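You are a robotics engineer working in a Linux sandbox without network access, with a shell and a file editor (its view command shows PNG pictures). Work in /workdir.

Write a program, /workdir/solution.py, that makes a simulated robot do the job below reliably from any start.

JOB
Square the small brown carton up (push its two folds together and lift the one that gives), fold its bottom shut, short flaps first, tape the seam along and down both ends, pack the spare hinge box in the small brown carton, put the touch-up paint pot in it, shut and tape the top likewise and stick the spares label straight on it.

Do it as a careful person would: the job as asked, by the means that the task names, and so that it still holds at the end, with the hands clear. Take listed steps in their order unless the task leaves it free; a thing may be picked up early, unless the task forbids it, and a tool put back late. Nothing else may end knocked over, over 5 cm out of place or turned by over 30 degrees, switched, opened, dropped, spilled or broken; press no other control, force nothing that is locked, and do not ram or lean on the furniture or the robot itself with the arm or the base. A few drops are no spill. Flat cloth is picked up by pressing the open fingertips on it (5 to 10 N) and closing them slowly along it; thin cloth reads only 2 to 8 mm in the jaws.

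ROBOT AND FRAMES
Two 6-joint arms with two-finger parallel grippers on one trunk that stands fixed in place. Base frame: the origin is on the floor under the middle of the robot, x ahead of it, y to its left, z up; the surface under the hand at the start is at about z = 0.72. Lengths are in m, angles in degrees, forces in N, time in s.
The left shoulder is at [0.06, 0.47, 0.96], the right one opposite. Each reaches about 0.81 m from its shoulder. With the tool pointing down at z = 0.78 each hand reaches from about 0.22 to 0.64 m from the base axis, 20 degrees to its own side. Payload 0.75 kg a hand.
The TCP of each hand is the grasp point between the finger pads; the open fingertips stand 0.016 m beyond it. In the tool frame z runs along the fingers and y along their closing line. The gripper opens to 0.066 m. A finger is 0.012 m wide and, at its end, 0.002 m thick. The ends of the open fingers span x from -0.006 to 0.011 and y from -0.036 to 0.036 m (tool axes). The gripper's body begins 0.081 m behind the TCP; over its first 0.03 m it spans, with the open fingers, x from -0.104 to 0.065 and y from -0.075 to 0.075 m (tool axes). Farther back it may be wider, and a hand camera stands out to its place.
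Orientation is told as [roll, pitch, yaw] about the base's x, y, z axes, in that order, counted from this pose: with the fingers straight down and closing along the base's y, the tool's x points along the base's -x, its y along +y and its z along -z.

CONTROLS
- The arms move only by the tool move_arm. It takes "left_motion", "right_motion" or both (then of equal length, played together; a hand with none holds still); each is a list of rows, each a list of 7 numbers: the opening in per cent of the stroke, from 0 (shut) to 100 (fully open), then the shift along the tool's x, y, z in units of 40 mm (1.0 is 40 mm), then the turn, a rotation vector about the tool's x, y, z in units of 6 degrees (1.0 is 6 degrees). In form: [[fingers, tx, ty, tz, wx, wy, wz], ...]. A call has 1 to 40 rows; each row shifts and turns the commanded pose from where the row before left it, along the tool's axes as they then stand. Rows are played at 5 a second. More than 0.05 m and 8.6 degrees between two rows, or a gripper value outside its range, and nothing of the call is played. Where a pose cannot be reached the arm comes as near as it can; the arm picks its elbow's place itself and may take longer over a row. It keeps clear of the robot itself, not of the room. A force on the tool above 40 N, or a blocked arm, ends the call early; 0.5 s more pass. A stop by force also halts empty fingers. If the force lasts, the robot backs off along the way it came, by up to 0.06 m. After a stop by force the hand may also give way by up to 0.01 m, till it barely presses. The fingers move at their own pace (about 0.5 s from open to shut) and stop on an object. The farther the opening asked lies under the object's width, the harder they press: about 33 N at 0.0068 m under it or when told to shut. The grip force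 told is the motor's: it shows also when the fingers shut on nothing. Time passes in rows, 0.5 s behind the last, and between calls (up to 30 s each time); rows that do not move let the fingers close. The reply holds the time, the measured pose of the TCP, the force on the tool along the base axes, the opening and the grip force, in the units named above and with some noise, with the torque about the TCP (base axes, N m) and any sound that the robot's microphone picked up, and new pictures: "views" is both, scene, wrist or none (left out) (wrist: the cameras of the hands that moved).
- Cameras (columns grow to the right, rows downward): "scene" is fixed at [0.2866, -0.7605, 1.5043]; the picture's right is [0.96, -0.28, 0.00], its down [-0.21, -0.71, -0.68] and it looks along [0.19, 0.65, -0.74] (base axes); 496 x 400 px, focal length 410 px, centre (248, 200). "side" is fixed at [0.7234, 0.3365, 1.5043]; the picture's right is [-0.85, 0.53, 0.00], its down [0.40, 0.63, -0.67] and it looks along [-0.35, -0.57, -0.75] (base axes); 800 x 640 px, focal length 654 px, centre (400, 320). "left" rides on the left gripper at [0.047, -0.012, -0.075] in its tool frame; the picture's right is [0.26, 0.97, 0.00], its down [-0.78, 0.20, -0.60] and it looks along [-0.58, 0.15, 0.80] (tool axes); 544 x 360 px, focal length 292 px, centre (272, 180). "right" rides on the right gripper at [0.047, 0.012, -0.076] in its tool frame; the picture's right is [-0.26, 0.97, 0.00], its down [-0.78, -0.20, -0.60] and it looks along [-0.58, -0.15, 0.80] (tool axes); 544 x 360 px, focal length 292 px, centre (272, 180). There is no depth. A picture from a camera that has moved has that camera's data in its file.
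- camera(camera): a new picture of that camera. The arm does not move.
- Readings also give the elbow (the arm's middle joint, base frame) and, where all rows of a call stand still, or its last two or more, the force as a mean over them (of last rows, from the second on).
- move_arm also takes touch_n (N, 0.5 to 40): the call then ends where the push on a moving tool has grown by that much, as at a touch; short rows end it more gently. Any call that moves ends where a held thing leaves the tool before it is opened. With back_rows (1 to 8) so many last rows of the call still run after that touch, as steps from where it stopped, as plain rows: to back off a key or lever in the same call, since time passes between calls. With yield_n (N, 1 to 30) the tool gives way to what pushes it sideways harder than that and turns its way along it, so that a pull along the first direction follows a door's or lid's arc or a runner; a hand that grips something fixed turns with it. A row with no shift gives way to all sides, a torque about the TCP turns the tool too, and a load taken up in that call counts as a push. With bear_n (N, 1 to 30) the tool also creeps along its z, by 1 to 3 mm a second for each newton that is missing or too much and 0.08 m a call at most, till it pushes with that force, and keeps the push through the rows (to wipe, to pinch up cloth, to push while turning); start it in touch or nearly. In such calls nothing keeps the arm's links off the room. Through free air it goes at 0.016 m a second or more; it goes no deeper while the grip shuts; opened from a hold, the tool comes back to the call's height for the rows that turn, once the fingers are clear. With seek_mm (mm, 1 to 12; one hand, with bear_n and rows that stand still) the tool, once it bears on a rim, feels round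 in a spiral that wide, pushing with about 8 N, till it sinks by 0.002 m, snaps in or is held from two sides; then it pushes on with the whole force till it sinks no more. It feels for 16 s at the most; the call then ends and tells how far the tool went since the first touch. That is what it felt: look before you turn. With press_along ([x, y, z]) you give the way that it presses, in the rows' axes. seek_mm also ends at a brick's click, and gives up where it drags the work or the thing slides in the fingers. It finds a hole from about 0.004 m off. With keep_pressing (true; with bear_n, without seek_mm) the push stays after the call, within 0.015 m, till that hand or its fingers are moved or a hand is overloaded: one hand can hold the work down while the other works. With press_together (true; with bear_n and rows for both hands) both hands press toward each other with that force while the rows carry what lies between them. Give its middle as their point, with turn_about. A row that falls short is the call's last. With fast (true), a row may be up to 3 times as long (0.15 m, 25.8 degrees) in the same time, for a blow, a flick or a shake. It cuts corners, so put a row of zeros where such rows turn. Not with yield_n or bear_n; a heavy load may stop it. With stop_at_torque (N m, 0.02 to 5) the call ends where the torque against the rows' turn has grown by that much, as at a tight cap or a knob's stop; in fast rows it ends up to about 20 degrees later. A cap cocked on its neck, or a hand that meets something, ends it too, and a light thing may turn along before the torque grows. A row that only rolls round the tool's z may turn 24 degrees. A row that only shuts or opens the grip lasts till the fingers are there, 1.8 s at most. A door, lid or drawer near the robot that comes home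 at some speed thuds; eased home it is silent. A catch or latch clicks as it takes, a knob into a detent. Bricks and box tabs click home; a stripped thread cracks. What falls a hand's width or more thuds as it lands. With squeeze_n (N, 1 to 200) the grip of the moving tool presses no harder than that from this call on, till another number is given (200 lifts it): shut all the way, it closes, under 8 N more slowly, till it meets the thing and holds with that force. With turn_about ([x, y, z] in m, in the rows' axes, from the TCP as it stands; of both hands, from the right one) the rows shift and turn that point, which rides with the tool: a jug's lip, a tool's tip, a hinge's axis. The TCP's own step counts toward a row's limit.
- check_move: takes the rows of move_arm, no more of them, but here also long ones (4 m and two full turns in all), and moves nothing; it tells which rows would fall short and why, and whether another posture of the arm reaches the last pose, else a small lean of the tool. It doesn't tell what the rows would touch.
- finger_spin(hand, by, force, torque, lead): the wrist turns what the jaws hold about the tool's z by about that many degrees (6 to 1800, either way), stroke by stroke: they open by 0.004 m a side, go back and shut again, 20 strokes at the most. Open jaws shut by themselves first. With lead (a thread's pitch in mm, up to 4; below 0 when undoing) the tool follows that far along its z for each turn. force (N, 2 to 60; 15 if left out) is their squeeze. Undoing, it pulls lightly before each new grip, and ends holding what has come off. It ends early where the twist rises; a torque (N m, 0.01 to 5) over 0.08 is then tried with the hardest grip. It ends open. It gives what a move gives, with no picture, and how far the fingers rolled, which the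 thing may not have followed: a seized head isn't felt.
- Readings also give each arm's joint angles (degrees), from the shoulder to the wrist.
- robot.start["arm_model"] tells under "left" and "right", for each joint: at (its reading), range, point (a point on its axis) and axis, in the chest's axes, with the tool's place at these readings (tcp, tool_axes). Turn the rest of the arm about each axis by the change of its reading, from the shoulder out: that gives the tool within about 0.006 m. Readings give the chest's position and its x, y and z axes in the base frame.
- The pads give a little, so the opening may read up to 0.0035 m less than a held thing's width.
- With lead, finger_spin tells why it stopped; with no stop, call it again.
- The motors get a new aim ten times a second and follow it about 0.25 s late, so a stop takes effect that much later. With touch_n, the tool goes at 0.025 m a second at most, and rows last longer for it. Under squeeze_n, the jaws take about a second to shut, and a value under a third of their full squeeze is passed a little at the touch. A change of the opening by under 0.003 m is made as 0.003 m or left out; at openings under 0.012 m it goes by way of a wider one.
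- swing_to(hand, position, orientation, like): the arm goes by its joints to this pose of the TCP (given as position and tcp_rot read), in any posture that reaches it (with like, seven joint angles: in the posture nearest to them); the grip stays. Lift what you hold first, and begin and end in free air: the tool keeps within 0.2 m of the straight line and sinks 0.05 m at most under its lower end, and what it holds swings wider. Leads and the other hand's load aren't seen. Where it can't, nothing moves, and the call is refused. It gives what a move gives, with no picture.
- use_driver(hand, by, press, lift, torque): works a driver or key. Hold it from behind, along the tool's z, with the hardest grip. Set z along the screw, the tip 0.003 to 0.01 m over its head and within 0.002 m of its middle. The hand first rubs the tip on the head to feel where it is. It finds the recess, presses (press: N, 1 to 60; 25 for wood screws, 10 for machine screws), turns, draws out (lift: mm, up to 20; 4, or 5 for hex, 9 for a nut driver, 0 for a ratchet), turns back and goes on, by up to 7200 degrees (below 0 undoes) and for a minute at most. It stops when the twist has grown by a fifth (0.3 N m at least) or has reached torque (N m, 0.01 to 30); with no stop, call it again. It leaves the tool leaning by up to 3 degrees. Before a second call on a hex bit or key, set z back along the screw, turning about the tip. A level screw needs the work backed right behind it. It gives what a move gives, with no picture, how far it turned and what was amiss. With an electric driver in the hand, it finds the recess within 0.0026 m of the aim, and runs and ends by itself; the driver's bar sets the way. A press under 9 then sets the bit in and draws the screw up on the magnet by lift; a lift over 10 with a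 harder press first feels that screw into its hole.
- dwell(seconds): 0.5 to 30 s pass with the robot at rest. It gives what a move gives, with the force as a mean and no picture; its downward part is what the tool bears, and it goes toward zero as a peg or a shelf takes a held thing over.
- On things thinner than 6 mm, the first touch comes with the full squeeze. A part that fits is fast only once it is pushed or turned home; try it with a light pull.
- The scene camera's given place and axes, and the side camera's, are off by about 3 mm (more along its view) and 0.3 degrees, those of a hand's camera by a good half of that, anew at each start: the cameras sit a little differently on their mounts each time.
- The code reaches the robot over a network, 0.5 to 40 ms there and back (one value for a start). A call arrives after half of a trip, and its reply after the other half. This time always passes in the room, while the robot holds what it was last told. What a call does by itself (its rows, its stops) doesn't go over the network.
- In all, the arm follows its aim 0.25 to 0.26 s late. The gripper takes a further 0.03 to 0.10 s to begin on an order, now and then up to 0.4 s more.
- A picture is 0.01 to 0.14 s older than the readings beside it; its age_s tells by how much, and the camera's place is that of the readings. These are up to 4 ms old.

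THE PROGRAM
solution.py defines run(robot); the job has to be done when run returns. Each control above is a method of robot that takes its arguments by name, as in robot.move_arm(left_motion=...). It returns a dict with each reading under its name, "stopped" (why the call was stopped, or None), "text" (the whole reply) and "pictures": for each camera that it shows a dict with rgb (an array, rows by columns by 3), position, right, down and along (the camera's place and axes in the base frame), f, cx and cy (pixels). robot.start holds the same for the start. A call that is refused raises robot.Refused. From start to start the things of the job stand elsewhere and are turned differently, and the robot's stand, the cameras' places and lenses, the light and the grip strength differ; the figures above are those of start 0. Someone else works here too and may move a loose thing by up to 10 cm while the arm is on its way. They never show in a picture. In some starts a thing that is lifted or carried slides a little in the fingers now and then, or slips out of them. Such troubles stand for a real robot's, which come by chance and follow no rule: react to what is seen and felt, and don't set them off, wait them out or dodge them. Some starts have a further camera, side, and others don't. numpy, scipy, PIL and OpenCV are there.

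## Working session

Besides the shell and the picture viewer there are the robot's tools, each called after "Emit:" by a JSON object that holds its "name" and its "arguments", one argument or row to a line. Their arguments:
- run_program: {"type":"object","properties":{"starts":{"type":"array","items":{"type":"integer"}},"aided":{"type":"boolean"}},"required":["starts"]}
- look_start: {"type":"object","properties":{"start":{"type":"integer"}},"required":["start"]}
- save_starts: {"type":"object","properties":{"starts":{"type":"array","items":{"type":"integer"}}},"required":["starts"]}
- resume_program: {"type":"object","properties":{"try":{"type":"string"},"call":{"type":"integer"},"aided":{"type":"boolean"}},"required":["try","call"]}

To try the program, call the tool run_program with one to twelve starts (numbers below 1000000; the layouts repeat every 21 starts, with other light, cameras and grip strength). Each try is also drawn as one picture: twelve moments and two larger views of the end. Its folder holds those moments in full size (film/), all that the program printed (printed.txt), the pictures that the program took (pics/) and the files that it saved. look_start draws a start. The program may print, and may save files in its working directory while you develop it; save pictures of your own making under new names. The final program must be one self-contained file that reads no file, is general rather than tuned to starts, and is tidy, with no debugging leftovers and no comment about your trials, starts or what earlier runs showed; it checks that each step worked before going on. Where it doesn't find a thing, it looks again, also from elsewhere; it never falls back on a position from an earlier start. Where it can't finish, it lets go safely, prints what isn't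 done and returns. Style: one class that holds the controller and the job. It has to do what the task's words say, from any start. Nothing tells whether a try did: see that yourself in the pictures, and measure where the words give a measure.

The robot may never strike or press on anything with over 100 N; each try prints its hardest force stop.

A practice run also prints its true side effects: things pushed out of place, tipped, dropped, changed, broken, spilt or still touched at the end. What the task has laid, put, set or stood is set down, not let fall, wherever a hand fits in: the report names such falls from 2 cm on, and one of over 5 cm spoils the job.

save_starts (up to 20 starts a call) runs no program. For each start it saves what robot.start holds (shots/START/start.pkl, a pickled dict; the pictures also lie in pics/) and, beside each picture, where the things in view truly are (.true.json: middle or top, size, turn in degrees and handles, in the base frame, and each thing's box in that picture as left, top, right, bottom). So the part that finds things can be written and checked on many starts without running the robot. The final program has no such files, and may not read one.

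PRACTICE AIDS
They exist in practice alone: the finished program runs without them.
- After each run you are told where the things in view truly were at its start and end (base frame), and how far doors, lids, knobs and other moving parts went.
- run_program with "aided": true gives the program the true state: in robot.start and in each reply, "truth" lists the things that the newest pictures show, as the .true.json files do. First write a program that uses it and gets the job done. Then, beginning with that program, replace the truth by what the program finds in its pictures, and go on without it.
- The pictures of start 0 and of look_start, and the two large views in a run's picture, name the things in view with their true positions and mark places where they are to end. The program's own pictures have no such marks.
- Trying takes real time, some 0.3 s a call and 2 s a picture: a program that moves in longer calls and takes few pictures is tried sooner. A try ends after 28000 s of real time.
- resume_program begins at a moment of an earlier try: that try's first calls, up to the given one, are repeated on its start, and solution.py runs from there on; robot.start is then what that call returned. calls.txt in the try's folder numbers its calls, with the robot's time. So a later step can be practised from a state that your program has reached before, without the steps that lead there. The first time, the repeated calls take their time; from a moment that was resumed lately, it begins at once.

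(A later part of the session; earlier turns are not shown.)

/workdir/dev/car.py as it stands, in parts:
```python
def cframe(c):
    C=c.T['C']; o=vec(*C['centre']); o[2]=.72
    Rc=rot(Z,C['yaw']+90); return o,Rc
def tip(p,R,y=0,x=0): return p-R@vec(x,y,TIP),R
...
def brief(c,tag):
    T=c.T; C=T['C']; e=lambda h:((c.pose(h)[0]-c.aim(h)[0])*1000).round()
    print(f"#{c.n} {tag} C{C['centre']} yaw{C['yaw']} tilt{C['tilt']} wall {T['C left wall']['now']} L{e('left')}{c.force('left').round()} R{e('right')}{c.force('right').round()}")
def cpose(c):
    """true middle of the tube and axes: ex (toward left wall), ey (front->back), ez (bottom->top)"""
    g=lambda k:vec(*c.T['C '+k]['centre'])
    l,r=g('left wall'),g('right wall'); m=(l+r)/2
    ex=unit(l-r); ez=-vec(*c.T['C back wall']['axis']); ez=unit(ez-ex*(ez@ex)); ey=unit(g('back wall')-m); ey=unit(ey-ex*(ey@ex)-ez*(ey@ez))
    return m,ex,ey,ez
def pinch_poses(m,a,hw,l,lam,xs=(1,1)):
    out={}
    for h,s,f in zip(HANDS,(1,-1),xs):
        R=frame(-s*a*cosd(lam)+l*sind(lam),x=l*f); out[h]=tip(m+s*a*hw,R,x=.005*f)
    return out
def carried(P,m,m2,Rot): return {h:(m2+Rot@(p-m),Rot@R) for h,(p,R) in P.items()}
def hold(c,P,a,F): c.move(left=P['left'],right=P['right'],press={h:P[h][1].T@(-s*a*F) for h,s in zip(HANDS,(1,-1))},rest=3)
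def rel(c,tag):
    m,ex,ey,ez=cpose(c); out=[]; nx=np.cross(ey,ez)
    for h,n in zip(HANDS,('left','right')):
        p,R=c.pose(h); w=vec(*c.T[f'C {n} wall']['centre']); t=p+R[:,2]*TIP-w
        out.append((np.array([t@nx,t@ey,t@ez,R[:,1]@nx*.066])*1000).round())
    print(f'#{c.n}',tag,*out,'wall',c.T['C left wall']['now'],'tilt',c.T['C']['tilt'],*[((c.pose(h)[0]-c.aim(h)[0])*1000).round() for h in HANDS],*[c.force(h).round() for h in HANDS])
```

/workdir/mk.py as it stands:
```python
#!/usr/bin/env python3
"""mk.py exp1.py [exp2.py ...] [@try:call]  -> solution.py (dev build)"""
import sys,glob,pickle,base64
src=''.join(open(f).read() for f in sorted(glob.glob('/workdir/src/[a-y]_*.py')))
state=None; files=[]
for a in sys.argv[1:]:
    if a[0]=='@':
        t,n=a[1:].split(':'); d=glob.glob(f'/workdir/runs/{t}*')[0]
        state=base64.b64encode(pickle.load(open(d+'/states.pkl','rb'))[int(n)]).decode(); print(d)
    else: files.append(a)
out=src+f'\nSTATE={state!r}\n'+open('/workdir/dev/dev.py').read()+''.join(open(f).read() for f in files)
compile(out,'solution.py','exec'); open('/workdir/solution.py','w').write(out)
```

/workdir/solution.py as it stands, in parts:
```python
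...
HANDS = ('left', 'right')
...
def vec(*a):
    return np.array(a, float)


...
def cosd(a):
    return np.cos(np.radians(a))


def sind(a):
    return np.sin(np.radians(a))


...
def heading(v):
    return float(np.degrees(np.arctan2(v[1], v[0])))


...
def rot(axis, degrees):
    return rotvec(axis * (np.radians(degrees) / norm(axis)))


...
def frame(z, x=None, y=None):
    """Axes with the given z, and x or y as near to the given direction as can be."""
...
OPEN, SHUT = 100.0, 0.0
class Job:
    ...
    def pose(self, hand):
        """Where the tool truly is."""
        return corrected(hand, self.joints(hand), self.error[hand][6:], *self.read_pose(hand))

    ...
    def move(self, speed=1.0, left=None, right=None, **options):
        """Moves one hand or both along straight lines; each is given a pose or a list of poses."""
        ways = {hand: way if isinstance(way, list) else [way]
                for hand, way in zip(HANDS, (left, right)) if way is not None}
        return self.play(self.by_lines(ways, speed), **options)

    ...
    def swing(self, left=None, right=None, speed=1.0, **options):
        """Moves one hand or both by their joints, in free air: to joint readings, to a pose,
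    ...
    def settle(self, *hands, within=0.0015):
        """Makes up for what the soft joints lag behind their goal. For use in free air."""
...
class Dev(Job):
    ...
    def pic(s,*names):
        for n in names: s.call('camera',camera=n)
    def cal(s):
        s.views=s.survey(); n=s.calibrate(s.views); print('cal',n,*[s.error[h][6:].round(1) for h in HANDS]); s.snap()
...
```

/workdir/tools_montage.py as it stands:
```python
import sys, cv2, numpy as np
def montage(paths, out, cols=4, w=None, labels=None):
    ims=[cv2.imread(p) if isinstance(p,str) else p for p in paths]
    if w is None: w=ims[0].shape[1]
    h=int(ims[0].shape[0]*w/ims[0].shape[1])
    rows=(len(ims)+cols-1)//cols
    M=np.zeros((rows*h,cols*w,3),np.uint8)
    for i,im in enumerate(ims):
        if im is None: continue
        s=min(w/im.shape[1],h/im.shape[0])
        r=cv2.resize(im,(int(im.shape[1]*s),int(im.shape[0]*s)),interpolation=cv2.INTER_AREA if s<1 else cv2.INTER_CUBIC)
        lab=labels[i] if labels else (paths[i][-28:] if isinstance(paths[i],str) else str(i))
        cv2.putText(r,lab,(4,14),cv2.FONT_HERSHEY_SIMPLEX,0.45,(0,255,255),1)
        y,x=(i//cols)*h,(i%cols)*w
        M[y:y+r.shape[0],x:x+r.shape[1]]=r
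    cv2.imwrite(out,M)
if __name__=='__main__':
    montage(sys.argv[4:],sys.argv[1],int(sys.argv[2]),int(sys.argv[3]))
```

Emit:
{"name": "resume_program", "arguments": {
  "try": "022_start10",
  "call": 79,
  "aided": true
}}

```text
start 10: the program ran to its end; ended at 160 s after 14 calls; force stops 0; side effects: none; picture: runs/025_start10/film.png
truly, at the start (base frame, m): small brown carton middle [0.42, -0.015, 0.722], turned -85.0 degrees; spare hinge box middle [0.453, -0.429, 0.741], turned -104.0 degrees; small brown carton inside top [0.375, -0.019, 0.808], turned -85.0 degrees; touch-up paint pot middle [0.56, -0.414, 0.748], turned -125.0 degrees; spares label middle [0.587, 0.168, 0.795], turned -119.0 degrees; small brown carton back wall middle [0.436, -0.184, 0.732], turned to 178.0 degrees (shut 90.0, open 0.0); small brown carton back top flap middle [0.529, -0.175, 0.732], turned to 0.0 degrees (shut 90.0, open 0.0); small brown carton back bottom flap middle [0.342, -0.192, 0.732], turned to 0.0 degrees (shut 90.0, open 0.0); small brown carton left bottom flap middle [0.327, 0.012, 0.729], turned to 0.0 degrees (shut 90.0, open 0.0); small brown carton front bottom flap middle [0.326, -0.023, 0.722], turned to 0.0 degrees (shut 90.0, open 0.0); small brown carton left wall middle [0.416, 0.02, 0.729], turned to 2.0 degrees (shut 90.0, open 0.0); red tape gun middle [0.434, -0.557, 0.749], turned -1.0 degrees; small brown carton left top flap middle [0.506, 0.029, 0.729], turned to 0.0 degrees (shut 90.0, open 0.0); carton leaflet middle [0.799, -0.185, 0.853], turned -92.0 degrees; small brown carton front top flap middle [0.513, -0.006, 0.722], turned to 0.0 degrees (shut 90.0, open 0.0)
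truly, at the end (base frame, m): small brown carton middle [0.432, 0.018, 0.723], turned -57.0 degrees; spare hinge box middle [0.453, -0.429, 0.741], turned -104.0 degrees; touch-up paint pot middle [0.56, -0.414, 0.748], turned -125.0 degrees; spares label middle [0.587, 0.168, 0.795], turned -119.0 degrees; small brown carton back wall middle [0.455, -0.019, 0.891], turned to 105.3 degrees (shut 90.0, open 0.0); small brown carton back top flap middle [0.534, 0.032, 0.891], turned to 0.2 degrees (shut 90.0, open 0.0); small brown carton right wall middle [0.51, -0.103, 0.807], turned to 74.7 degrees (shut 90.0, open 0.0); small brown carton right bottom flap middle [0.434, -0.151, 0.807], turned to 1.0 degrees (shut 90.0, open 0.0); small brown carton left wall middle [0.378, 0.102, 0.806], turned to 74.7 degrees (shut 90.0, open 0.0); small brown carton back bottom flap middle [0.377, -0.07, 0.89], turned to 1.0 degrees (shut 90.0, open 0.0); small brown carton left top flap middle [0.454, 0.151, 0.807], turned to 0.0 degrees (shut 90.0, open 0.0); small brown carton right top flap middle [0.585, -0.054, 0.807], turned to 0.2 degrees (shut 90.0, open 0.0); small brown carton left bottom flap middle [0.302, 0.053, 0.806], turned to 0.0 degrees (shut 90.0, open 0.0); small brown carton front top flap middle [0.511, 0.069, 0.723], turned to 1.0 degrees (shut 90.0, open 0.0); small brown carton front bottom flap middle [0.353, -0.033, 0.723], turned to 0.6 degrees (shut 90.0, open 0.0); label feeder middle [0.61, 0.155, 0.757], turned -119.0 degrees
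truly, parts that move: small brown carton back wall turns from 90 (shut) to 0 (open) degrees: 178 at the start, 90.5 to 178 on the way, 105.3 at the end; small brown carton back top flap turns from 90 (shut) to 0 (open) degrees: 0 at the start, 0 to 0.2 on the way, 0.2 at the end; small brown carton back bottom flap turns from 90 (shut) to 0 (open) degrees: 0 at the start, 0 to 1 on the way, 1 at the end; small brown carton left bottom flap turns from 90 (shut) to 0 (open) degrees: 0 at the start, 0 to 0 on the way, 0 at the end; small brown carton front bottom flap turns from 90 (shut) to 0 (open) degrees: 0 at the start, 0 to 0.8 on the way, 0.6 at the end; small brown carton left wall turns from 90 (shut) to 0 (open) degrees: 2 at the start, 2 to 89.5 on the way, 74.7 at the end; small brown carton left top flap turns from 90 (shut) to 0 (open) degrees: 0 at the start, 0 to 0 on the way, 0 at the end; small brown carton front top flap turns from 90 (shut) to 0 (open) degrees: 0 at the start, 0 to 1.2 on the way, 1 at the end
#80 carry [ 2. 38. -2. -1.] [-5. 36. -5.  1.] wall 88.8 tilt 1 [ 8.  7. -1.] [-0. -3. -0.] [-4. 12. -8.] [10. -8. -8.]
#81 carry [ 2. 38. -2. -1.] [-4. 36. -5.  1.] wall 89.4 tilt 0 [10.  7.  2.] [-1. -4.  1.] [-6. 17.  3.] [10. -8. -8.]
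#82 carry [ 2. 37. -1. -2.] [-5. 35. -4.  2.] wall 88.2 tilt 1 [13.  8.  0.] [-1. -3.  2.] [-5. 20.  4.] [ 10. -12.  -7.]
#83 carry [ 1. 37. -1. -2.] [-5. 35. -5.  2.] wall 87.7 tilt 2 [-0. -1. -2.] [ 4. -7.  2.] [ 1.  2. -9.] [ -4. -11.   4.]
#84 carry [ 1. 37. -2. -2.] [-5. 35. -5.  2.] wall 88.2 tilt 1 [-1. -2. -1.] [ 6. -7.  3.] [ 1.  4. -9.] [ -4. -12.   3.]
#85 roll [ 1. 37. -2. -1.] [-4. 35. -4.  1.] wall 88.6 tilt 20 [ 1.  2. -3.] [ 2. -5. -1.] [-4.  9. -8.] [ 3. -9. -6.]
#86 roll [ 1. 37. -1. -3.] [-5. 33. -5.  3.] wall 87.5 tilt 35 [-2. -1. -2.] [ 3. -7.  0.] [-4.  8. -7.] [ -6. -10.   2.]
#87 roll [ 1. 37. -2. -3.] [-5. 33. -5.  3.] wall 87.4 tilt 39 [-3. -1. -2.] [ 3. -8.  0.] [-3.  8. -8.] [ -7. -10.   0.]
#88 roll [ 1. 37. -1. -2.] [-5. 33. -4.  2.] wall 88.0 tilt 42 [-1. -1. -0.] [ 2. -8.  1.] [-5. 11. -5.] [ -6. -11.   1.]
#90 roll [ 2. 38. -3. -3.] [ -5.  34. -11.   3.] wall 87.5 tilt 42 [-2. -2. -0.] [ 3. -8.  2.] [-3.  9. -4.] [-7. -9.  2.]
#92 roll [-75. 141.  26. -17.] [-31. 133. -32.  13.] wall 75.8 tilt 42 [-11. -13.   5.] [-18.  21.   2.] [-3.  2. -2.] [-9. -3.  1.]
```

```bash
cd /workdir && ls runs/025_start10/pics runs/024_start10/pics; python3 tools_montage.py tmp/m.png 3 560 $(ls runs/025_start10/pics/*side.png | head -3) $(ls runs/024_start10/pics/*.png | tail -2)
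```

```text
runs/024_start10/pics:
109_side.json
109_side.png
110_scene.json
110_scene.png
112_side.json
112_side.png
113_scene.json
113_scene.png

runs/025_start10/pics:
114_side.json
114_side.png
116_side.json
116_side.png
119_side.json
119_side.png
```

View /workdir/tmp/m.png

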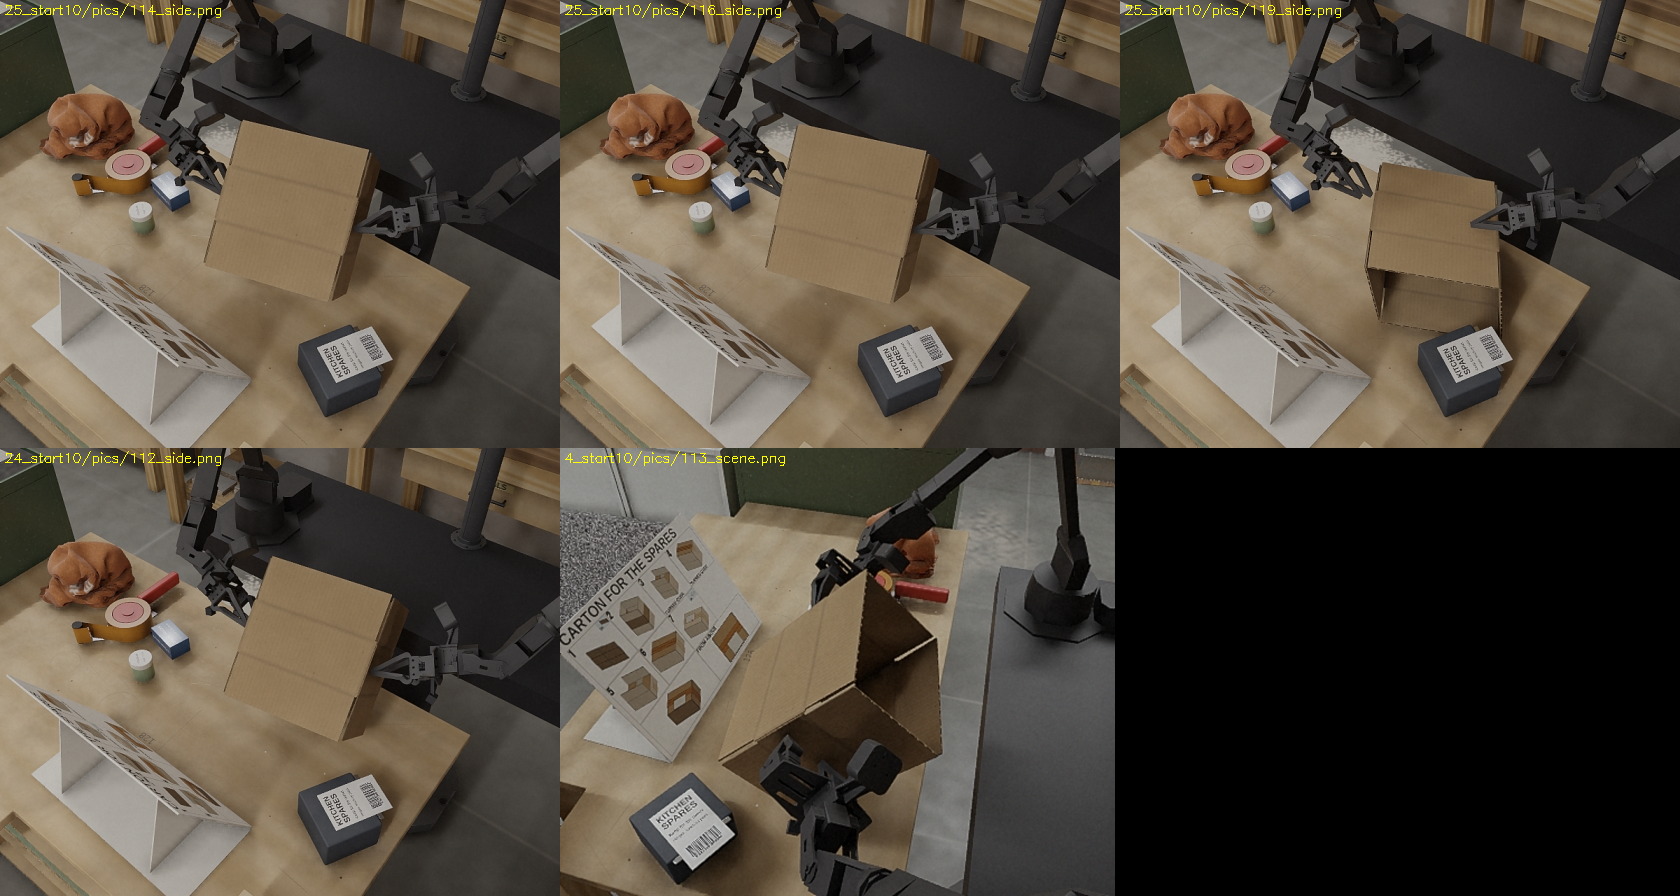

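```bash
cd /workdir
python3 - <<'E'
import glob,json
for i in range(20):
    T={}
    for f in glob.glob(f'shots/{i}/pics/*.true.json'):
        for t in json.load(open(f))['things']: T[t['name']]=t
    g=lambda k:(lambda t:'      -       ' if t is None else f"{t['centre'][0]:.2f},{t['centre'][1]:+.2f},{t.get('yaw',0):4.0f}")(T.get(k))
    print(i,'C',g('small brown carton'),'box',g('spare hinge box'),'pot',g('touch-up paint pot'),'feed',g('label feeder'),'gun',g('red tape gun'),'leaf',g('carton leaflet'), T.get('carton leaflet',{}).get('size'))
E
cat runs/019_start10/printed.txt | cut -c1-130 | head -20; cat runs/018_start10/printed.txt | cut -c1-130
```

```text
0 C 0.41,-0.12, -96 box 0.42,-0.45,  14 pot 0.56,-0.44,-112 feed 0.49,+0.10, -81 gun       -        leaf       -        None
1 C       -        box 0.40,-0.41,-171 pot 0.53,-0.39,-106 feed 0.55,+0.17, -92 gun 0.43,-0.55,   9 leaf 0.69,-0.13, -88 [0.42, 0.193, 0.265]
2 C 0.42,-0.11, -84 box 0.48,-0.43,   1 pot 0.57,-0.43,-100 feed 0.56,+0.16,-101 gun 0.57,-0.57,   1 leaf       -        None
3 C       -        box 0.44,-0.42, -30 pot 0.59,-0.43, -98 feed 0.55,+0.15, -95 gun 0.43,-0.54,   1 leaf       -        None
4 C 0.39,-0.04, -92 box 0.44,-0.42, 110 pot 0.54,-0.43, -97 feed 0.56,+0.16, -72 gun 0.45,-0.57,   3 leaf 0.74,-0.17,-106 [0.42, 0.193, 0.265]
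5 C 0.46,-0.06, -90 box 0.44,-0.41, 108 pot 0.59,-0.41, -90 feed 0.57,+0.16, -90 gun 0.47,-0.54,   0 leaf       -        None
6 C 0.45,-0.05, -85 box 0.46,-0.41, -77 pot 0.59,-0.40, -89 feed 0.60,+0.16, -94 gun       -        leaf       -        None
7 C 0.36,-0.09, -76 box 0.39,-0.45,  49 pot 0.54,-0.44, -85 feed 0.55,+0.10, -86 gun 0.44,-0.59,   1 leaf       -        None
8 C 0.46,-0.06, -90 box 0.43,-0.42, 162 pot 0.59,-0.41, -90 feed       -        gun 0.47,-0.54,   0 leaf       -        None
9 C 0.44,-0.07, -78 box 0.51,-0.40,  66 pot 0.60,-0.42, -95 feed       -        gun       -        leaf       -        None
10 C 0.42,-0.01, -85 box 0.45,-0.43,-104 pot 0.56,-0.41,-125 feed       -        gun 0.43,-0.56,  -1 leaf 0.80,-0.18, -92 [0.42, 0.193, 0.265]
11 C 0.45,-0.11, -83 box 0.40,-0.46,  -5 pot 0.51,-0.45,-113 feed 0.55,+0.12,-101 gun 0.47,-0.62,  -4 leaf 0.71,-0.29, -81 [0.42, 0.193, 0.265]
12 C 0.41,-0.10, -90 box 0.43,-0.46,-132 pot 0.54,-0.46, -90 feed 0.52,+0.11, -90 gun       -        leaf       -        None
13 C       -        box 0.50,-0.39,   3 pot 0.59,-0.40, -92 feed 0.60,+0.14,-103 gun 0.46,-0.52,  -2 leaf 0.76,-0.20, -96 [0.42, 0.193, 0.265]
14 C 0.41,-0.10, -90 box 0.42,-0.45,  26 pot 0.54,-0.46, -90 feed 0.52,+0.11, -90 gun       -        leaf       -        None
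15 C 0.42,-0.10, -82 box 0.43,-0.44, -19 pot 0.60,-0.44, -98 feed 0.56,+0.16, -75 gun 0.48,-0.56,   2 leaf       -        None
16 C 0.39,-0.12, -98 box 0.40,-0.44, -10 pot 0.55,-0.45, -82 feed 0.52,+0.13, -90 gun 0.46,-0.58,  -8 leaf       -        None
17 C 0.46,-0.06, -90 box 0.46,-0.42,-151 pot 0.59,-0.41, -90 feed       -        gun 0.47,-0.54,   0 leaf 0.77,-0.19, -90 [0.42, 0.193, 0.265]
18 C       -        box 0.42,-0.46,   0 pot 0.54,-0.46, -90 feed 0.52,+0.11, -90 gun       -        leaf       -        None
19 C       -        box 0.42,-0.46,   0 pot 0.54,-0.46, -90 feed 0.52,+0.11, -90 gun       -        leaf       -        None
#68 rel C[0.432, -0.011, 0.722] yaw-73.0 tilt0 wall 88.0 L[-0. -0.  8.][-1.  1. -1.] R[-1.  1.  2.][10.  5. -4.]
#69 rel C[0.432, -0.011, 0.722] yaw-73.0 tilt0 wall 87.7 L[-0. -0.  8.][-1.  0. -1.] R[ 0. -1.  2.][10.  4. -3.]
#70 1s C[0.432, -0.011, 0.722] yaw-73.0 tilt0 wall 87.7 L[-0. -0.  8.][-1.  0. -1.] R[-0. -1.  2.][ 9.  4. -3.]
#71 20s C[0.432, -0.011, 0.722] yaw-73.0 tilt0 wall 87.7 L[ 0. -0.  8.][0. 1. 0.] R[-2. -2.  4.][ 4.  2. -2.]
#71  C[0.432, -0.011, 0.722] yaw -73.0 tilt 0 wall 88 botLRFB 0 1 1 1 top 0 0 0 0
#33 touch C[0.42, -0.006, 0.722] yaw-85.0 tilt0 wall 2.0 L[2. 0. 3.][-5.  6.  3.] R[ 3. -1.  3.][-7. -4.  4.]
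#34 moved C[0.401, -0.022, 0.722] yaw-79.0 tilt0 wall 2.0 L[6. 4. 2.][ 8. -6. -2.] R[3. 2. 3.][ 6.  2. -6.]
#37 planted C[0.397, -0.022, 0.722] yaw-78.0 tilt0 wall 2.0 L[-1. -1.  3.][-3.  3.  4.] R[2. 1. 3.][ 5.  2. -6.]
#38 lift C[0.408, -0.012, 0.729] yaw-71.0 tilt2 wall 2.0 L[1. 0. 2.][-4.  6.  8.] R[  6. -14.  -1.][ 1. -4.  0.]
#39 0.008 C[0.408, -0.012, 0.73] yaw-71.0 tilt3 wall 2.0 L[1. 0. 2.][-4.  6.  8.] R[  8. -21.  -1.][ 1. -8. -6.]
#40 0.016 C[0.409, -0.012, 0.731] yaw-70.0 tilt3 wall 2.0 L[1. 0. 2.][-4.  7. 10.] R[ 12. -28.  -1.][  2. -10.  -6.]
#41 0.024 C[0.409, -0.012, 0.732] yaw-70.0 tilt4 wall 2.0 L[1. 0. 2.][-4.  6.  9.] R[ 16. -35.  -1.][  2. -12.  -5.]
#42 0.032 C[0.41, -0.011, 0.734] yaw-70.0 tilt4 wall 2.0 L[1. 0. 2.][-6.  8. 10.] R[ 19. -42.  -1.][  3. -15.  -5.]
#43 0.04 C[0.41, -0.011, 0.723] yaw-69.0 tilt1 wall 16.2 L[1. 0. 2.][-5.  8.  9.] R[ 21. -46.   1.][  3. -15.  -3.]
#44 70 C[0.421, -0.009, 0.724] yaw-64.0 tilt1 wall 68.0 L[1. 0. 2.][-4.  6.  6.] R[ 13. -17.  10.][ -5. -10.   8.]
#45 back C[0.412, -0.011, 0.723] yaw-69.0 tilt1 wall 13.9 L[1. 0. 2.][-4.  6.  9.] R[1. 2. 2.][ 2. -0.  4.]
#46 open C[0.412, -0.011, 0.724] yaw-69.0 tilt1 wall 15.1 L[1. 0. 2.][-4.  6.  8.] R[-1.  3.  3.][-2. -1.  2.]
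#47 15 C[0.418, -0.007, 0.723] yaw-70.0 tilt0 wall 18.0 L[-0. -0. -0.][ 2.  0. -6.] R[ 0. -4. -1.][ 6. -0. -5.]
#48 30 C[0.419, -0.007, 0.723] yaw-70.0 tilt1 wall 33.1 L[ 0. -0.  1.][ 1. -1. -6.] R[ 4. -6. -1.][ 1. -2. -5.]
#49 60 C[0.423, -0.006, 0.725] yaw-70.0 tilt1 wall 57.8 L[3. 1. 1.][ 3.  0. -7.] R[  7. -10.   0.][ 0. -4. -3.]
#50 80 C[0.423, -0.005, 0.724] yaw-67.0 tilt1 wall 80.4 L[-1.  1. -0.][0. 2. 2.] R[ 6. -7.  1.][ 3. -2.  4.]
#51 90 C[0.427, -0.001, 0.723] yaw-67.0 tilt1 wall 88.2 L[ 1.  5. -2.][2. 1. 0.] R[ 9. -8.  6.][-6. -7.  6.]
#53 press C[0.431, 0.002, 0.723] yaw-65.0 tilt1 wall 89.8 L[ 2.  6. -2.][ 2.  3. -1.] R[ 5. -3. 12.][ -9. -10.  12.]
#55 left away C[0.432, 0.003, 0.722] yaw-65.0 tilt0 wall 89.3 L[-1. -0.  4.][ 0. -1. -4.] R[ 5. -2. 12.][-6. -5. 11.]
#56 120 C[0.437, 0.011, 0.722] yaw-67.0 tilt0 wall 119.7 L[-0.  0.  5.][ 2. -2. -5.] R[-7.  8. 10.][-9. -5.  6.]
#57   back 105 C[0.437, 0.011, 0.722] yaw-67.0 tilt0 wall 103.7 L[-0.  0.  6.][ 1. -2. -3.] R[1. 3. 7.][9. 6. 3.]
#58   back 90 C[0.437, 0.011, 0.724] yaw-67.0 tilt2 wall 89.3 L[-1.  0.  6.][ 1. -2. -2.] R[ 4. -1.  7.][9. 4. 0.]
#59 135 C[0.449, 0.001, 0.722] yaw-62.0 tilt0 wall 135.0 L[-0.  0.  6.][ 2. -1. -3.] R[ 3. -2. 10.][-11. -14.   8.]
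#60   back 120 C[0.447, -0.004, 0.722] yaw-62.0 tilt1 wall 125.1 L[-0.  0.  6.][ 2. -1. -3.] R[ 1. -1. -1.][11. 10. -2.]
#61   back 105 C[0.447, -0.005, 0.723] yaw-63.0 tilt1 wall 112.2 L[-0.  0.  7.][ 2. -1. -2.] R[ 2.  1. -0.][10.  7. -1.]
#62   back 90 C[0.446, -0.005, 0.725] yaw-63.0 tilt4 wall 99.6 L[-0. -0.  7.][ 2. -1. -2.] R[2. 2. 5.][8. 6. 0.]
#63 STOP stopped in row 16 (right hand): the force on the tool passed its limit at 40 N (the readin
#63 150 C[0.425, 0.02, 0.722] yaw-74.0 tilt0 wall 135.0 L[-0. -0.  8.][-2.  1. -1.] R[-0.  0. -0.][6. 8. 4.]
#64   back 135 C[0.432, -0.006, 0.722] yaw-74.0 tilt0 wall 135.0 L[-0. -0.  8.][-1.  1. -1.] R[0. 6. 6.][12. 12.  0.]
#65   back 120 C[0.433, -0.011, 0.722] yaw-73.0 tilt0 wall 122.3 L[-0.  0.  8.][-1.  2. -1.] R[1. 2. 3.][11. 10. -0.]
#66   back 105 C[0.433, -0.011, 0.722] yaw-73.0 tilt0 wall 108.9 L[-0.  0.  8.][-1.  1. -0.] R[2. 2. 3.][10.  8. -3.]
#67   back 90 C[0.432, -0.011, 0.722] yaw-73.0 tilt1 wall 95.3 L[-0.  0.  8.][-1.  1. -1.] R[2. 1. 6.][ 9.  5. -1.]
```

```bash
cd /workdir && cat > dev/sq.py <<'E'
def square2(c,to):
    o,Rc=cframe(c)
    P=lambda x,y,z:o+Rc@vec(x,y,z)
    X0=-.005
    L=lambda y,z,t=0:tip(P(X0,y,z),Rc@frame([0,-sind(t),-cosd(t)],x=[0,1,0]),x=-.005)
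    Rt=lambda y,z,t=0:tip(P(X0,y,z),Rc@frame([0,sind(t),-cosd(t)],x=[0,-1,0]),x=-.005)
    pr=lambda h,pose,f:pose[1].T@Rc@vec(*f)
    LF,RF=.1205,-.2905
    c.swing(left=[L(LF+.015,.12),L(LF,0,35)],right=Rt(RF-.015,.12),grip={'left':OPEN,'right':OPEN})
    c.move(left=L(LF+.015,.02),right=Rt(RF-.015,.02)); c.settle(*HANDS)
    c.move(.3,left=L(LF+.012,.005),right=Rt(RF-.012,.006)); c.settle(*HANDS)
    c.move(.2,left=L(LF,.005),right=Rt(RF-.001,.006),press={'left':vec(-3,0,0),'right':vec(-3,0,0)}); brief(c,'touch')
    o,Rc=vec(*to,.72),np.eye(3)
    c.move(.4,left=L(LF,.005),right=Rt(RF-.001,.006)); brief(c,'moved')
    c.move(.3,left=L(LF+.008,.008),right=Rt(RF-.008,.006),press={h:np.zeros(3) for h in HANDS})
    c.move(.5,left=L(LF+.006,.008,35),right=Rt(RF-.008,.006,5)); c.settle(*HANDS); c.move(.2,left=L(LF+.004,-.002,35)); brief(c,'planted')
    o=o+Rc@vec(0,.004,0)
    def push(F,a=0): return {'right':pr('right',Rt(0,0,5),(0,F*cosd(a),-F*sind(a)))}
    c.move(.2,right=Rt(RF-.001,.004,5),press=push(5),rest=2); brief(c,'push')
    c.move(.2,right=Rt(RF,.03,5),press=push(8,4),rest=2); brief(c,'lift')
    for F in(12,16,20):
        c.move(.2,right=Rt(RF+.001,.03+F*.001,5),press=push(F,7),rest=3); brief(c,F)
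        if c.T['C left wall']['now']>6: break
    else: return False
    def arc(a,s=0,t=5): return Rt(-.12-.17*cosd(a)-.003*sind(a)-s,.17*sind(a)-.008-.007*sind(a),t)
    c.move(.3,right=[arc(a) for a in(25,35)],press=push(3,30),rest=1); brief(c,35)
    c.move(.3,right=[arc(a) for a in(45,55)],press=push(0)); brief(c,55)
    c.move(.3,left=L(LF+.004,.012,40)); brief(c,'unplant')
    s=.08
    c.move(.4,left=[L(LF+.004-s*k/4,.012+.003*k,40+k*1.5) for k in(1,2,3,4)],right=[arc(55+35*k/4,s*k/4,5+k*5) for k in(1,2,3,4)]); brief(c,90); c.pic('side')
    o=o+Rc@vec(0,-s,0)
    top=lambda a,dz:tip(P(X0,.10-.17*cosd(a),.17*sind(a)+.005+dz),Rc@frame([0,-sind(15),-cosd(15)],x=[0,1,0]),x=.005)
    c.move(.8,left=[L(LF+.03,.04,46),L(LF+.03,.2,15),top(90,.02)]); brief(c,'over'); c.move(.3,left=top(90,-.003)); brief(c,'press')
    c.move(.8,right=[Rt(-.16,.16,25),Rt(-.17,.24,25)])
    c.move(.4,left=[top(a,-.003) for a in np.linspace(90,137,7)[1:]]); brief(c,135)
    c.move(.4,left=[top(a,-.002) for a in np.linspace(135,90,7)[1:]]); brief(c,'back')
    c.move(.6,left=top(90,.05)); brief(c,'free')
    return True
def roll1(c,end):
    m,ex,ey,ez=cpose(c)
    g=m+ey*.035
    P=pinch_poses(g,ex,.1235,ez,25); A=pinch_poses(g,ex,.15,ez,25)
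    up=lambda P,d:{h:(p+Z*d,R) for h,(p,R) in P.items()}
    yaw=heading(ex)-90; end=vec(*end,.72+.136)
    W=[up(P,.04)]
    for k in range(1,7):
        f=k/6; W.append(carried(P,m,m+(end-m)*f*vec(1,1,0)+Z*np.interp(f,[0,.33,.7,1],[.04,.085,.095,.065]),rot(Z,-yaw*f)@rot(ex,90*f)))
    E=carried(P,m,end,rot(Z,-yaw)@rot(ex,90)); EA=carried(A,m,end,rot(Z,-yaw)@rot(ex,90))
    c.swing(**{h:[up(A,.12)[h],A[h],P[h]]+[w[h] for w in W]+[E[h]] for h in HANDS},grip={'left':OPEN,'right':OPEN})
    c.move(**A); c.settle(*HANDS); c.move(.3,**P)
    hold(c,P,ex,7); rel(c,'held')
    for w in W:
        c.move(.4,**w); rel(c,'roll')
        if abs(c.T['C left wall']['now']-89)>10: return
    c.move(.3,**E); brief(c,'down'); c.move(.3,**EA,press={h:np.zeros(3) for h in HANDS}); brief(c,'free'); c.state()
    c.move(**{h:(p+vec(0,s*.06,.15),R) for s,(h,(p,R)) in zip((1,-1),EA.items())})
E
cat > dev/e16.py <<'E'
def experiment(c):
    c.cal(); c.pic('side')
    if square2(c,(.36,-.05)): roll1(c,(.40,-.06))
E
./mk.py dev/gun.py dev/car.py dev/sq.py dev/e16.py && sed -i "s/else: return False/else: pass/" solution.py && ./dry.py 5 | grep ERR; ./mk.py dev/gun.py dev/car.py dev/sq.py dev/e16.py
```

```text
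ERROR ['experiment:707', 'roll1:688', 'cpose:633', '<lambda>:632'] KeyError('C right wall')
```

Emit:
{"name": "run_program", "arguments": {
  "starts": [5],
  "aided": true
}}

```text
start 5: the program ran to its end; ended at 62 s after 48 calls; force stops 1, the hardest at 40 N; side effects: spares carton left is still touched; picture: runs/026_start5/film.png
truly, at the start (base frame, m): small brown carton middle [0.46, -0.055, 0.722], turned -90.0 degrees; spare hinge box middle [0.439, -0.411, 0.741], turned 108.0 degrees; small brown carton inside top [0.415, -0.055, 0.808], turned -90.0 degrees; touch-up paint pot middle [0.59, -0.41, 0.748], turned -90.0 degrees; spares label middle [0.544, 0.16, 0.795], turned -90.0 degrees; small brown carton left bottom flap middle [0.37, -0.02, 0.729], turned to 0.0 degrees (shut 90.0, open 0.0); small brown carton front bottom flap middle [0.366, -0.055, 0.722], turned to 0.0 degrees (shut 90.0, open 0.0); small brown carton left wall middle [0.46, -0.02, 0.729], turned to 2.0 degrees (shut 90.0, open 0.0); small brown carton back bottom flap middle [0.366, -0.225, 0.732], turned to 0.0 degrees (shut 90.0, open 0.0); small brown carton right bottom flap middle [0.37, -0.26, 0.725], turned to -0.0 degrees (shut 90.0, open 0.0); small brown carton back wall middle [0.46, -0.225, 0.732], turned to 178.0 degrees (shut 90.0, open 0.0); label feeder middle [0.57, 0.16, 0.757], turned -90.0 degrees; small brown carton left top flap middle [0.55, -0.02, 0.729], turned to 0.0 degrees (shut 90.0, open 0.0); small brown carton front top flap middle [0.554, -0.055, 0.722], turned to 0.0 degrees (shut 90.0, open 0.0); small brown carton back top flap middle [0.554, -0.225, 0.732], turned to 0.0 degrees (shut 90.0, open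 0.0); red tape gun middle [0.471, -0.537, 0.749], turned 0.0 degrees
truly, at the end (base frame, m): small brown carton middle [0.389, -0.038, 0.722], turned -84.0 degrees; spare hinge box middle [0.386, -0.472, 0.741], turned 105.0 degrees; small brown carton inside top [0.344, -0.043, 0.808], turned -84.0 degrees; touch-up paint pot middle [0.59, -0.41, 0.748], turned -90.0 degrees; spares label middle [0.544, 0.16, 0.795], turned -90.0 degrees; small brown carton right bottom flap middle [0.319, -0.251, 0.725], turned to -0.1 degrees (shut 90.0, open 0.0); small brown carton left wall middle [0.385, -0.003, 0.729], turned to 2.0 degrees (shut 90.0, open 0.0); small brown carton back bottom flap middle [0.312, -0.216, 0.732], turned to -0.2 degrees (shut 90.0, open 0.0); small brown carton right wall middle [0.409, -0.242, 0.725], turned to 2.0 degrees (shut 90.0, open 0.0); small brown carton left bottom flap middle [0.296, -0.012, 0.729], turned to 0.1 degrees (shut 90.0, open 0.0); small brown carton back wall middle [0.405, -0.207, 0.732], turned to 178.0 degrees (shut 90.0, open 0.0); small brown carton left top flap middle [0.475, 0.006, 0.729], turned to 0.0 degrees (shut 90.0, open 0.0); small brown carton front bottom flap middle [0.295, -0.047, 0.722], turned to 0.1 degrees (shut 90.0, open 0.0); small brown carton front top flap middle [0.482, -0.029, 0.722], turned to 0.1 degrees (shut 90.0, open 0.0); small brown carton back top flap middle [0.499, -0.198, 0.731], turned to 0.2 degrees (shut 90.0, open 0.0); label feeder middle [0.57, 0.16, 0.757], turned -90.0 degrees
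truly, parts that move: small brown carton left bottom flap turns from 90 (shut) to 0 (open) degrees: 0 at the start, 0 to 0.1 on the way, 0.1 at the end; small brown carton front bottom flap turns from 90 (shut) to 0 (open) degrees: 0 at the start, 0 to 0.1 on the way, 0.1 at the end; small brown carton left wall turns from 90 (shut) to 0 (open) degrees: 2 at the start, 2 to 2.1 on the way, 2 at the end; small brown carton back bottom flap turns from 90 (shut) to 0 (open) degrees: 0 at the start, -0.2 to 0.5 on the way, -0.2 at the end; small brown carton right bottom flap turns from 90 (shut) to 0 (open) degrees: -0 at the start, -0.1 to -0 on the way, -0.1 at the end; small brown carton back wall turns from 90 (shut) to 0 (open) degrees: 178 at the start, 178 to 178 on the way, 178 at the end; small brown carton left top flap turns from 90 (shut) to 0 (open) degrees: 0 at the start, 0 to 0 on the way, 0 at the end; small brown carton front top flap turns from 90 (shut) to 0 (open) degrees: 0 at the start, 0 to 0.1 on the way, 0.1 at the end
cal 3401 [-0.9  0.1  0.2  2.3 -0.7 -0.1  0.8  1.7  0.1 -0.  -0.1 -0.1 -0.3 -0.2] [-1.2 -0.  -0.1  4.2 -1.9  2.6 -2.  -1.5 -0.1  0.1  0.1 -0.1 -0.7 -0.1]
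#36 touch C[0.46, -0.057, 0.722] yaw-90.0 tilt0 wall 2.0 L[-5. -5.  1.][-10.  13.   4.] R[-0.  3.  2.][-7. -3.  1.]
#37 moved C[0.383, -0.044, 0.722] yaw-82.0 tilt0 wall 2.0 L[-1. -8.  2.][ 8. -9. -2.] R[5. 4. 2.][ 7.  2. -5.]
#43 STOP stopped in row 2 (left hand): the force on the tool passed its limit at 40 N (the readings
#43 planted C[0.387, -0.043, 0.722] yaw-83.0 tilt0 wall 2.0 L[ 0. -0.  0.][ 1. -2.  1.] R[-1. -2.  0.][-2. -0. -2.]
#44 push C[0.388, -0.042, 0.722] yaw-83.0 tilt0 wall 2.0 L[ 0. -0.  0.][ 1. -1.  1.] R[3. 2. 1.][-8. -9.  8.]
#45 lift C[0.389, -0.039, 0.729] yaw-84.0 tilt3 wall 2.0 L[3. 3. 0.][1. 1. 2.] R[ 1.  7. -1.][ 1. -4. -6.]
#46 12 C[0.389, -0.038, 0.722] yaw-84.0 tilt0 wall 2.0 L[4. 3. 1.][2. 0. 1.] R[-2. 20.  2.][ 2.  1. -5.]
#47 16 C[0.389, -0.038, 0.722] yaw-84.0 tilt0 wall 2.0 L[4. 3. 1.][2. 1. 0.] R[-5. 27.  2.][ 2.  1. -5.]
#48 20 C[0.389, -0.038, 0.722] yaw-84.0 tilt0 wall 2.0 L[4. 3. 1.][1. 0. 0.] R[-7. 35.  3.][ 2.  0. -4.]
```

```bash
cd /workdir && cat > dev/e17.py <<'E'
def experiment(c):
    m,ex,ey,ez=cpose(c)
    g=m+ey*.01
    P=pinch_poses(g,ex,.1235,-ey,15,(-1,-1)); A=pinch_poses(g,ex,.15,-ey,15,(-1,-1))
    up=lambda P,d:{h:(p+Z*d,R) for h,(p,R) in P.items()}
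    yaw=heading(ex)-90
    W=[up(P,.05)]+[carried(P,m,m+vec(-.04,-.04,.11),rot(Z,-yaw*min(1,a/30))@rot(ex,a)) for a in(15,30,40,44,48,55,65)]
    c.swing(**{h:[up(A,.12)[h],A[h],P[h]]+[w[h] for w in W] for h in HANDS},grip={'left':OPEN,'right':OPEN})
    c.move(**A); c.settle(*HANDS); c.move(.3,**P)
    hold(c,P,ex,8); rel(c,'held')
    for w in W:
        c.move(.4,**w); rel(c,'roll')
        if abs(c.T['C left wall']['now']-89)>20: break
E
./mk.py dev/gun.py dev/car.py dev/e17.py @019:71 && ./dry.py | grep ERR; sed -n 1,40p dev/e5.py | cut -c1-200; grep -v truly runs/006_start10/printed.txt | head -20 | cut -c1-160
```

```text
/workdir/runs/019_start10
SURVEY={'left':[[63,16,94,-14,58,2],[64,10,81,-21,83,-8],[22,40,45,23,110,-53],[29,-16,104,4,72,-68],[-4,1,122,79,85,6],[-2,22,83,75,94,41],[53,2,106,4,30,128],[30,20,105,10,45,30]],
'right':[[43,-15,108,-2,70,91],[31,-16,138,48,33,27],[-25,27,75,72,105,56],[-49,-15,124,61,102,10],[31,47,40,-5,109,-29],[54,-3,114,-55,94,-40],[-17,-33,121,2,68,-97],[-10,0,110,0,75,-10]]}
def run(robot):
    c=Ctl(robot); log=[]
    for k in range(8):
        r=c.play({h:c.jrows(h,c.qc(h),V(*SURVEY[h][k]))+[(*fk(h,SURVEY[h][k]),None)]*2 for h in HANDS},views='wrist')
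        for h in HANDS: log.append(dict(r['pictures'][h],name=h,q=c.q(h),pose=c.pose(h)))
        if k in(3,):
            for n in('scene','side'): log.append(dict(c.cam(n)['pictures'][n],name=n))
    pickle.dump((log,c.T),open('survey.pkl','wb'))
#6  r p[ 0.373 -0.573  0.747] e[ 3.  5. -0.] F[-3.  1.  1.] q[ -26.   23.  145.  141.   20. -164.] o0.053
#8  r p[ 0.372 -0.575  0.746] e[ 3.  3. -0.] F[-1.  1.  0.] q[ -26.   23.  145.  141.   20. -164.] o0.0225
#8  gun ctr-err[-2. 19.  0.] hdl-err[ 1. 11.  1.] roller[ 0.574 -0.615  0.749] low 0.72 F[-1.  1.  0.] T[0.05, -0.07, -0.25] []
#9  r p[ 0.364 -0.572  0.886] e[ -6.   6. -11.] F[  1.  -0. -11.] q[-26.  -9. 141.  31.  25. -52.] o0.0217
#9  gun ctr-err[ -7.  14. -15.] hdl-err[-2.  3.  5.] roller[ 0.567 -0.606  0.881] low 0.806 F[  1.  -0. -11.] T[-0.11, 0.26, -0.09] []
#11  r p[ 0.415 -0.348  0.944] e[ -46. -194.  -47.] F[-7. -2. -1.] q[ 18. -12. 142.  79.   2.   4.] o0.0217
#11  gun ctr-err[-15.   8. -21.] hdl-err[-10.  -3.  -2.] roller[ 0.541 -0.492  0.868] low 0.835 F[-7. -2. -1.] T[0.19, 0.42, 0.17] []
#14  gun ctr-err[-16.   9. -23.] hdl-err[-11.  -2.  -3.] roller[ 0.554 -0.535  0.835] low 0.802 F[1. 0. 1.] T[0.04, 0.43, -0.01] []
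#15 0.01 gun ctr-err[-17.   9. -23.] hdl-err[-12.  -2.  -4.] roller[ 0.555 -0.54   0.827] low 0.793 F[ 2. -0.  1.] T[0.01, 0.46, -0.01] []
#16 0 gun ctr-err[-17.   9. -24.] hdl-err[-12.  -1.  -3.] roller[ 0.557 -0.546  0.82 ] low 0.786 F[1. 1. 1.] T[-0.01, 0.43, -0.03] []
#17 -0.01 gun ctr-err[-18.   9. -24.] hdl-err[-12.  -1.  -4.] roller[ 0.56  -0.552  0.813] low 0.778 F[1. 1. 0.] T[0.04, 0.44, -0.04] []
#18 -0.02 gun ctr-err[-18.   9. -24.] hdl-err[-12.  -1.  -3.] roller[ 0.56  -0.56   0.805] low 0.769 F[-0.  1.  0.] T[0.1, 0.46, -0.16] []
#19 0.03 gun ctr-err[-18.  10. -24.] hdl-err[-13.  -1.  -4.] roller[ 0.532 -0.556  0.787] low 0.751 F[ 7. -1. -7.] T[-0.01, 0.45, 0.01] []
#19  C [0.42, -0.015, 0.722] yaw -85.0 tilt 0 wall None,2.0 bot LRFB [0.0, None, 0.0, 0.0] top [0.0, -0.0, 0.0, 0.0]
#20 0.06 gun ctr-err[-19.  10. -24.] hdl-err[-13.  -0.  -3.] roller[ 0.505 -0.55   0.775] low 0.739 F[ 7. -1. -7.] T[0.04, 0.49, 0.04] []
#20  C [0.42, -0.015, 0.722] yaw -85.0 tilt 0 wall None,2.0 bot LRFB [0.0, None, 0.0, 0.0] top [0.0, -0.0, 0.0, 0.0]
#21 0.1 gun ctr-err[-19.  11. -24.] hdl-err[-14.   1.  -3.] roller[ 0.479 -0.54   0.774] low 0.739 F[ 4. -1.  3.] T[-0.11, 0.15, 0.07] []
#21  C [0.42, -0.015, 0.722] yaw -85.0 tilt 0 wall None,2.0 bot LRFB [0.0, None, 0.0, 0.0] top [0.0, -0.0, 0.0, 0.0]
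#22 0.14 gun ctr-err[-21.  13. -21.] hdl-err[-15.   0.  -5.] roller[ 0.452 -0.526  0.768] low 0.744 F[5. 0. 5.] T[-0.29, -0.27, 0.24] []
#22  C [0.42, -0.015, 0.722] yaw -85.0 tilt 0 wall None,2.0 bot LRFB [0.0, None, 0.0, 0.0] top [0.0, -0.0, 0.0, 0.0]
```

Emit:
{"name": "resume_program", "arguments": {
  "try": "019_start10",
  "call": 71,
  "aided": true
}}

```text
start 10: the program ran to its end; ended at 151 s after 15 calls; force stops 0; side effects: spares carton right is still touched; spares carton left is still touched; picture: runs/027_start10/film.png
truly, at the start (base frame, m): small brown carton middle [0.42, -0.015, 0.722], turned -85.0 degrees; spare hinge box middle [0.453, -0.429, 0.741], turned -104.0 degrees; small brown carton inside top [0.375, -0.019, 0.808], turned -85.0 degrees; touch-up paint pot middle [0.56, -0.414, 0.748], turned -125.0 degrees; spares label middle [0.587, 0.168, 0.795], turned -119.0 degrees; small brown carton back wall middle [0.436, -0.184, 0.732], turned to 178.0 degrees (shut 90.0, open 0.0); small brown carton back top flap middle [0.529, -0.175, 0.732], turned to 0.0 degrees (shut 90.0, open 0.0); small brown carton back bottom flap middle [0.342, -0.192, 0.732], turned to 0.0 degrees (shut 90.0, open 0.0); small brown carton left bottom flap middle [0.327, 0.012, 0.729], turned to 0.0 degrees (shut 90.0, open 0.0); small brown carton front bottom flap middle [0.326, -0.023, 0.722], turned to 0.0 degrees (shut 90.0, open 0.0); small brown carton left wall middle [0.416, 0.02, 0.729], turned to 2.0 degrees (shut 90.0, open 0.0); red tape gun middle [0.434, -0.557, 0.749], turned -1.0 degrees; small brown carton left top flap middle [0.506, 0.029, 0.729], turned to 0.0 degrees (shut 90.0, open 0.0);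 carton leaflet middle [0.799, -0.185, 0.853], turned -92.0 degrees; small brown carton front top flap middle [0.513, -0.006, 0.722], turned to 0.0 degrees (shut 90.0, open 0.0)
truly, at the end (base frame, m): small brown carton middle [0.319, -0.027, 0.889], turned -89.0 degrees; spare hinge box middle [0.453, -0.429, 0.741], turned -104.0 degrees; small brown carton inside top [0.379, -0.027, 0.966], turned -89.0 degrees; touch-up paint pot middle [0.56, -0.414, 0.748], turned -125.0 degrees; spares label middle [0.587, 0.168, 0.795], turned -119.0 degrees; small brown carton left wall middle [0.395, 0.075, 0.925], turned to 76.4 degrees (shut 90.0, open 0.0); small brown carton right wall middle [0.397, -0.168, 0.924], turned to 76.4 degrees (shut 90.0, open 0.0); small brown carton left top flap middle [0.433, 0.076, 0.843], turned to 0.0 degrees (shut 90.0, open 0.0); small brown carton right top flap middle [0.435, -0.168, 0.843], turned to 0.2 degrees (shut 90.0, open 0.0); small brown carton left bottom flap middle [0.357, 0.075, 1.006], turned to 0.0 degrees (shut 90.0, open 0.0); small brown carton right bottom flap middle [0.359, -0.168, 1.006], turned to 1.0 degrees (shut 90.0, open 0.0); small brown carton back wall middle [0.473, -0.066, 0.96], turned to 103.6 degrees (shut 90.0, open 0.0); small brown carton back top flap middle [0.512, -0.065, 0.875], turned to 0.0 degrees (shut 90.0, open 0.0); small brown carton back bottom flap middle [0.432, -0.066, 1.045], turned to 1.0 degrees (shut 90.0, open 0.0); small brown carton front top flap middle [0.359, -0.027, 0.804], turned to 0.5 degrees (shut 90.0, open 0.0); small brown carton front bottom flap middle [0.28, -0.028, 0.974], turned to 0.8 degrees (shut 90.0, open 0.0)
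truly, parts that move: small brown carton back wall turns from 90 (shut) to 0 (open) degrees: 178 at the start, 84.7 to 178 on the way, 103.6 at the end; small brown carton back top flap turns from 90 (shut) to 0 (open) degrees: 0 at the start, 0 to 0 on the way, 0 at the end; small brown carton back bottom flap turns from 90 (shut) to 0 (open) degrees: 0 at the start, 0 to 1 on the way, 1 at the end; small brown carton left bottom flap turns from 90 (shut) to 0 (open) degrees: 0 at the start, 0 to 0 on the way, 0 at the end; small brown carton front bottom flap turns from 90 (shut) to 0 (open) degrees: 0 at the start, 0 to 0.8 on the way, 0.8 at the end; small brown carton left wall turns from 90 (shut) to 0 (open) degrees: 2 at the start, 2 to 95.3 on the way, 76.4 at the end; small brown carton left top flap turns from 90 (shut) to 0 (open) degrees: 0 at the start, 0 to 0 on the way, 0 at the end; small brown carton front top flap turns from 90 (shut) to 0 (open) degrees: 0 at the start, 0 to 0.5 on the way, 0.5 at the end
#78 held [ 0. 18.  4. -1.] [-8. 14.  2. -1.] wall 81.2 tilt 0 [4. 3. 3.] [ 5. -5. -0.] [-8. 14.  4.] [  3. -12.   0.]
#79 roll [-1. 18.  4. -0.] [-9. 15.  2.  0.] wall 79.5 tilt 1 [1. 3. 1.] [ 0. -6. -5.] [ 3.  6. -8.] [14. -8. -7.]
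#80 roll [-2. 18.  4. -0.] [-11.  14.   2.  -0.] wall 77.7 tilt 15 [5. 7. 1.] [ 3. -2. -2.] [-2. 12. -6.] [11. -9. -6.]
#81 roll [-3. 17.  4.  0.] [-11.  13.   2.  -0.] wall 76.4 tilt 30 [3. 4. 1.] [ 2. -4. -2.] [-8. 14.  1.] [  8. -10.  -6.]
#82 roll [-2. 17.  4. -0.] [-12.  12.   3.   0.] wall 76.4 tilt 40 [3. 5. 1.] [ 1. -3.  0.] [-8. 15.  2.] [ -8. -12.   2.]
#83 roll [-2. 17.  4.  0.] [-12.  13.   3.  -0.] wall 76.4 tilt 44 [5. 5. 2.] [ 2. -3. -0.] [-8. 16.  2.] [ -7. -14.   2.]
#84 roll [-2. 17.  4.  0.] [-12.  12.   2.  -0.] wall 76.4 tilt 48 [4. 5. 2.] [ 2. -4. -0.] [-8. 16.  2.] [ -8. -13.   1.]
#85 roll [-2. 17.  5.  0.] [-12.  12.   3.  -0.] wall 76.4 tilt 55 [4. 5. 2.] [ 0. -4. -1.] [-8. 15.  3.] [ -5. -13.   2.]
#86 roll [-2. 17.  5.  0.] [-12.  12.   3.  -0.] wall 76.4 tilt 65 [5. 5. 2.] [ 2. -3.  1.] [-7. 16.  3.] [ -7. -14.   2.]
```

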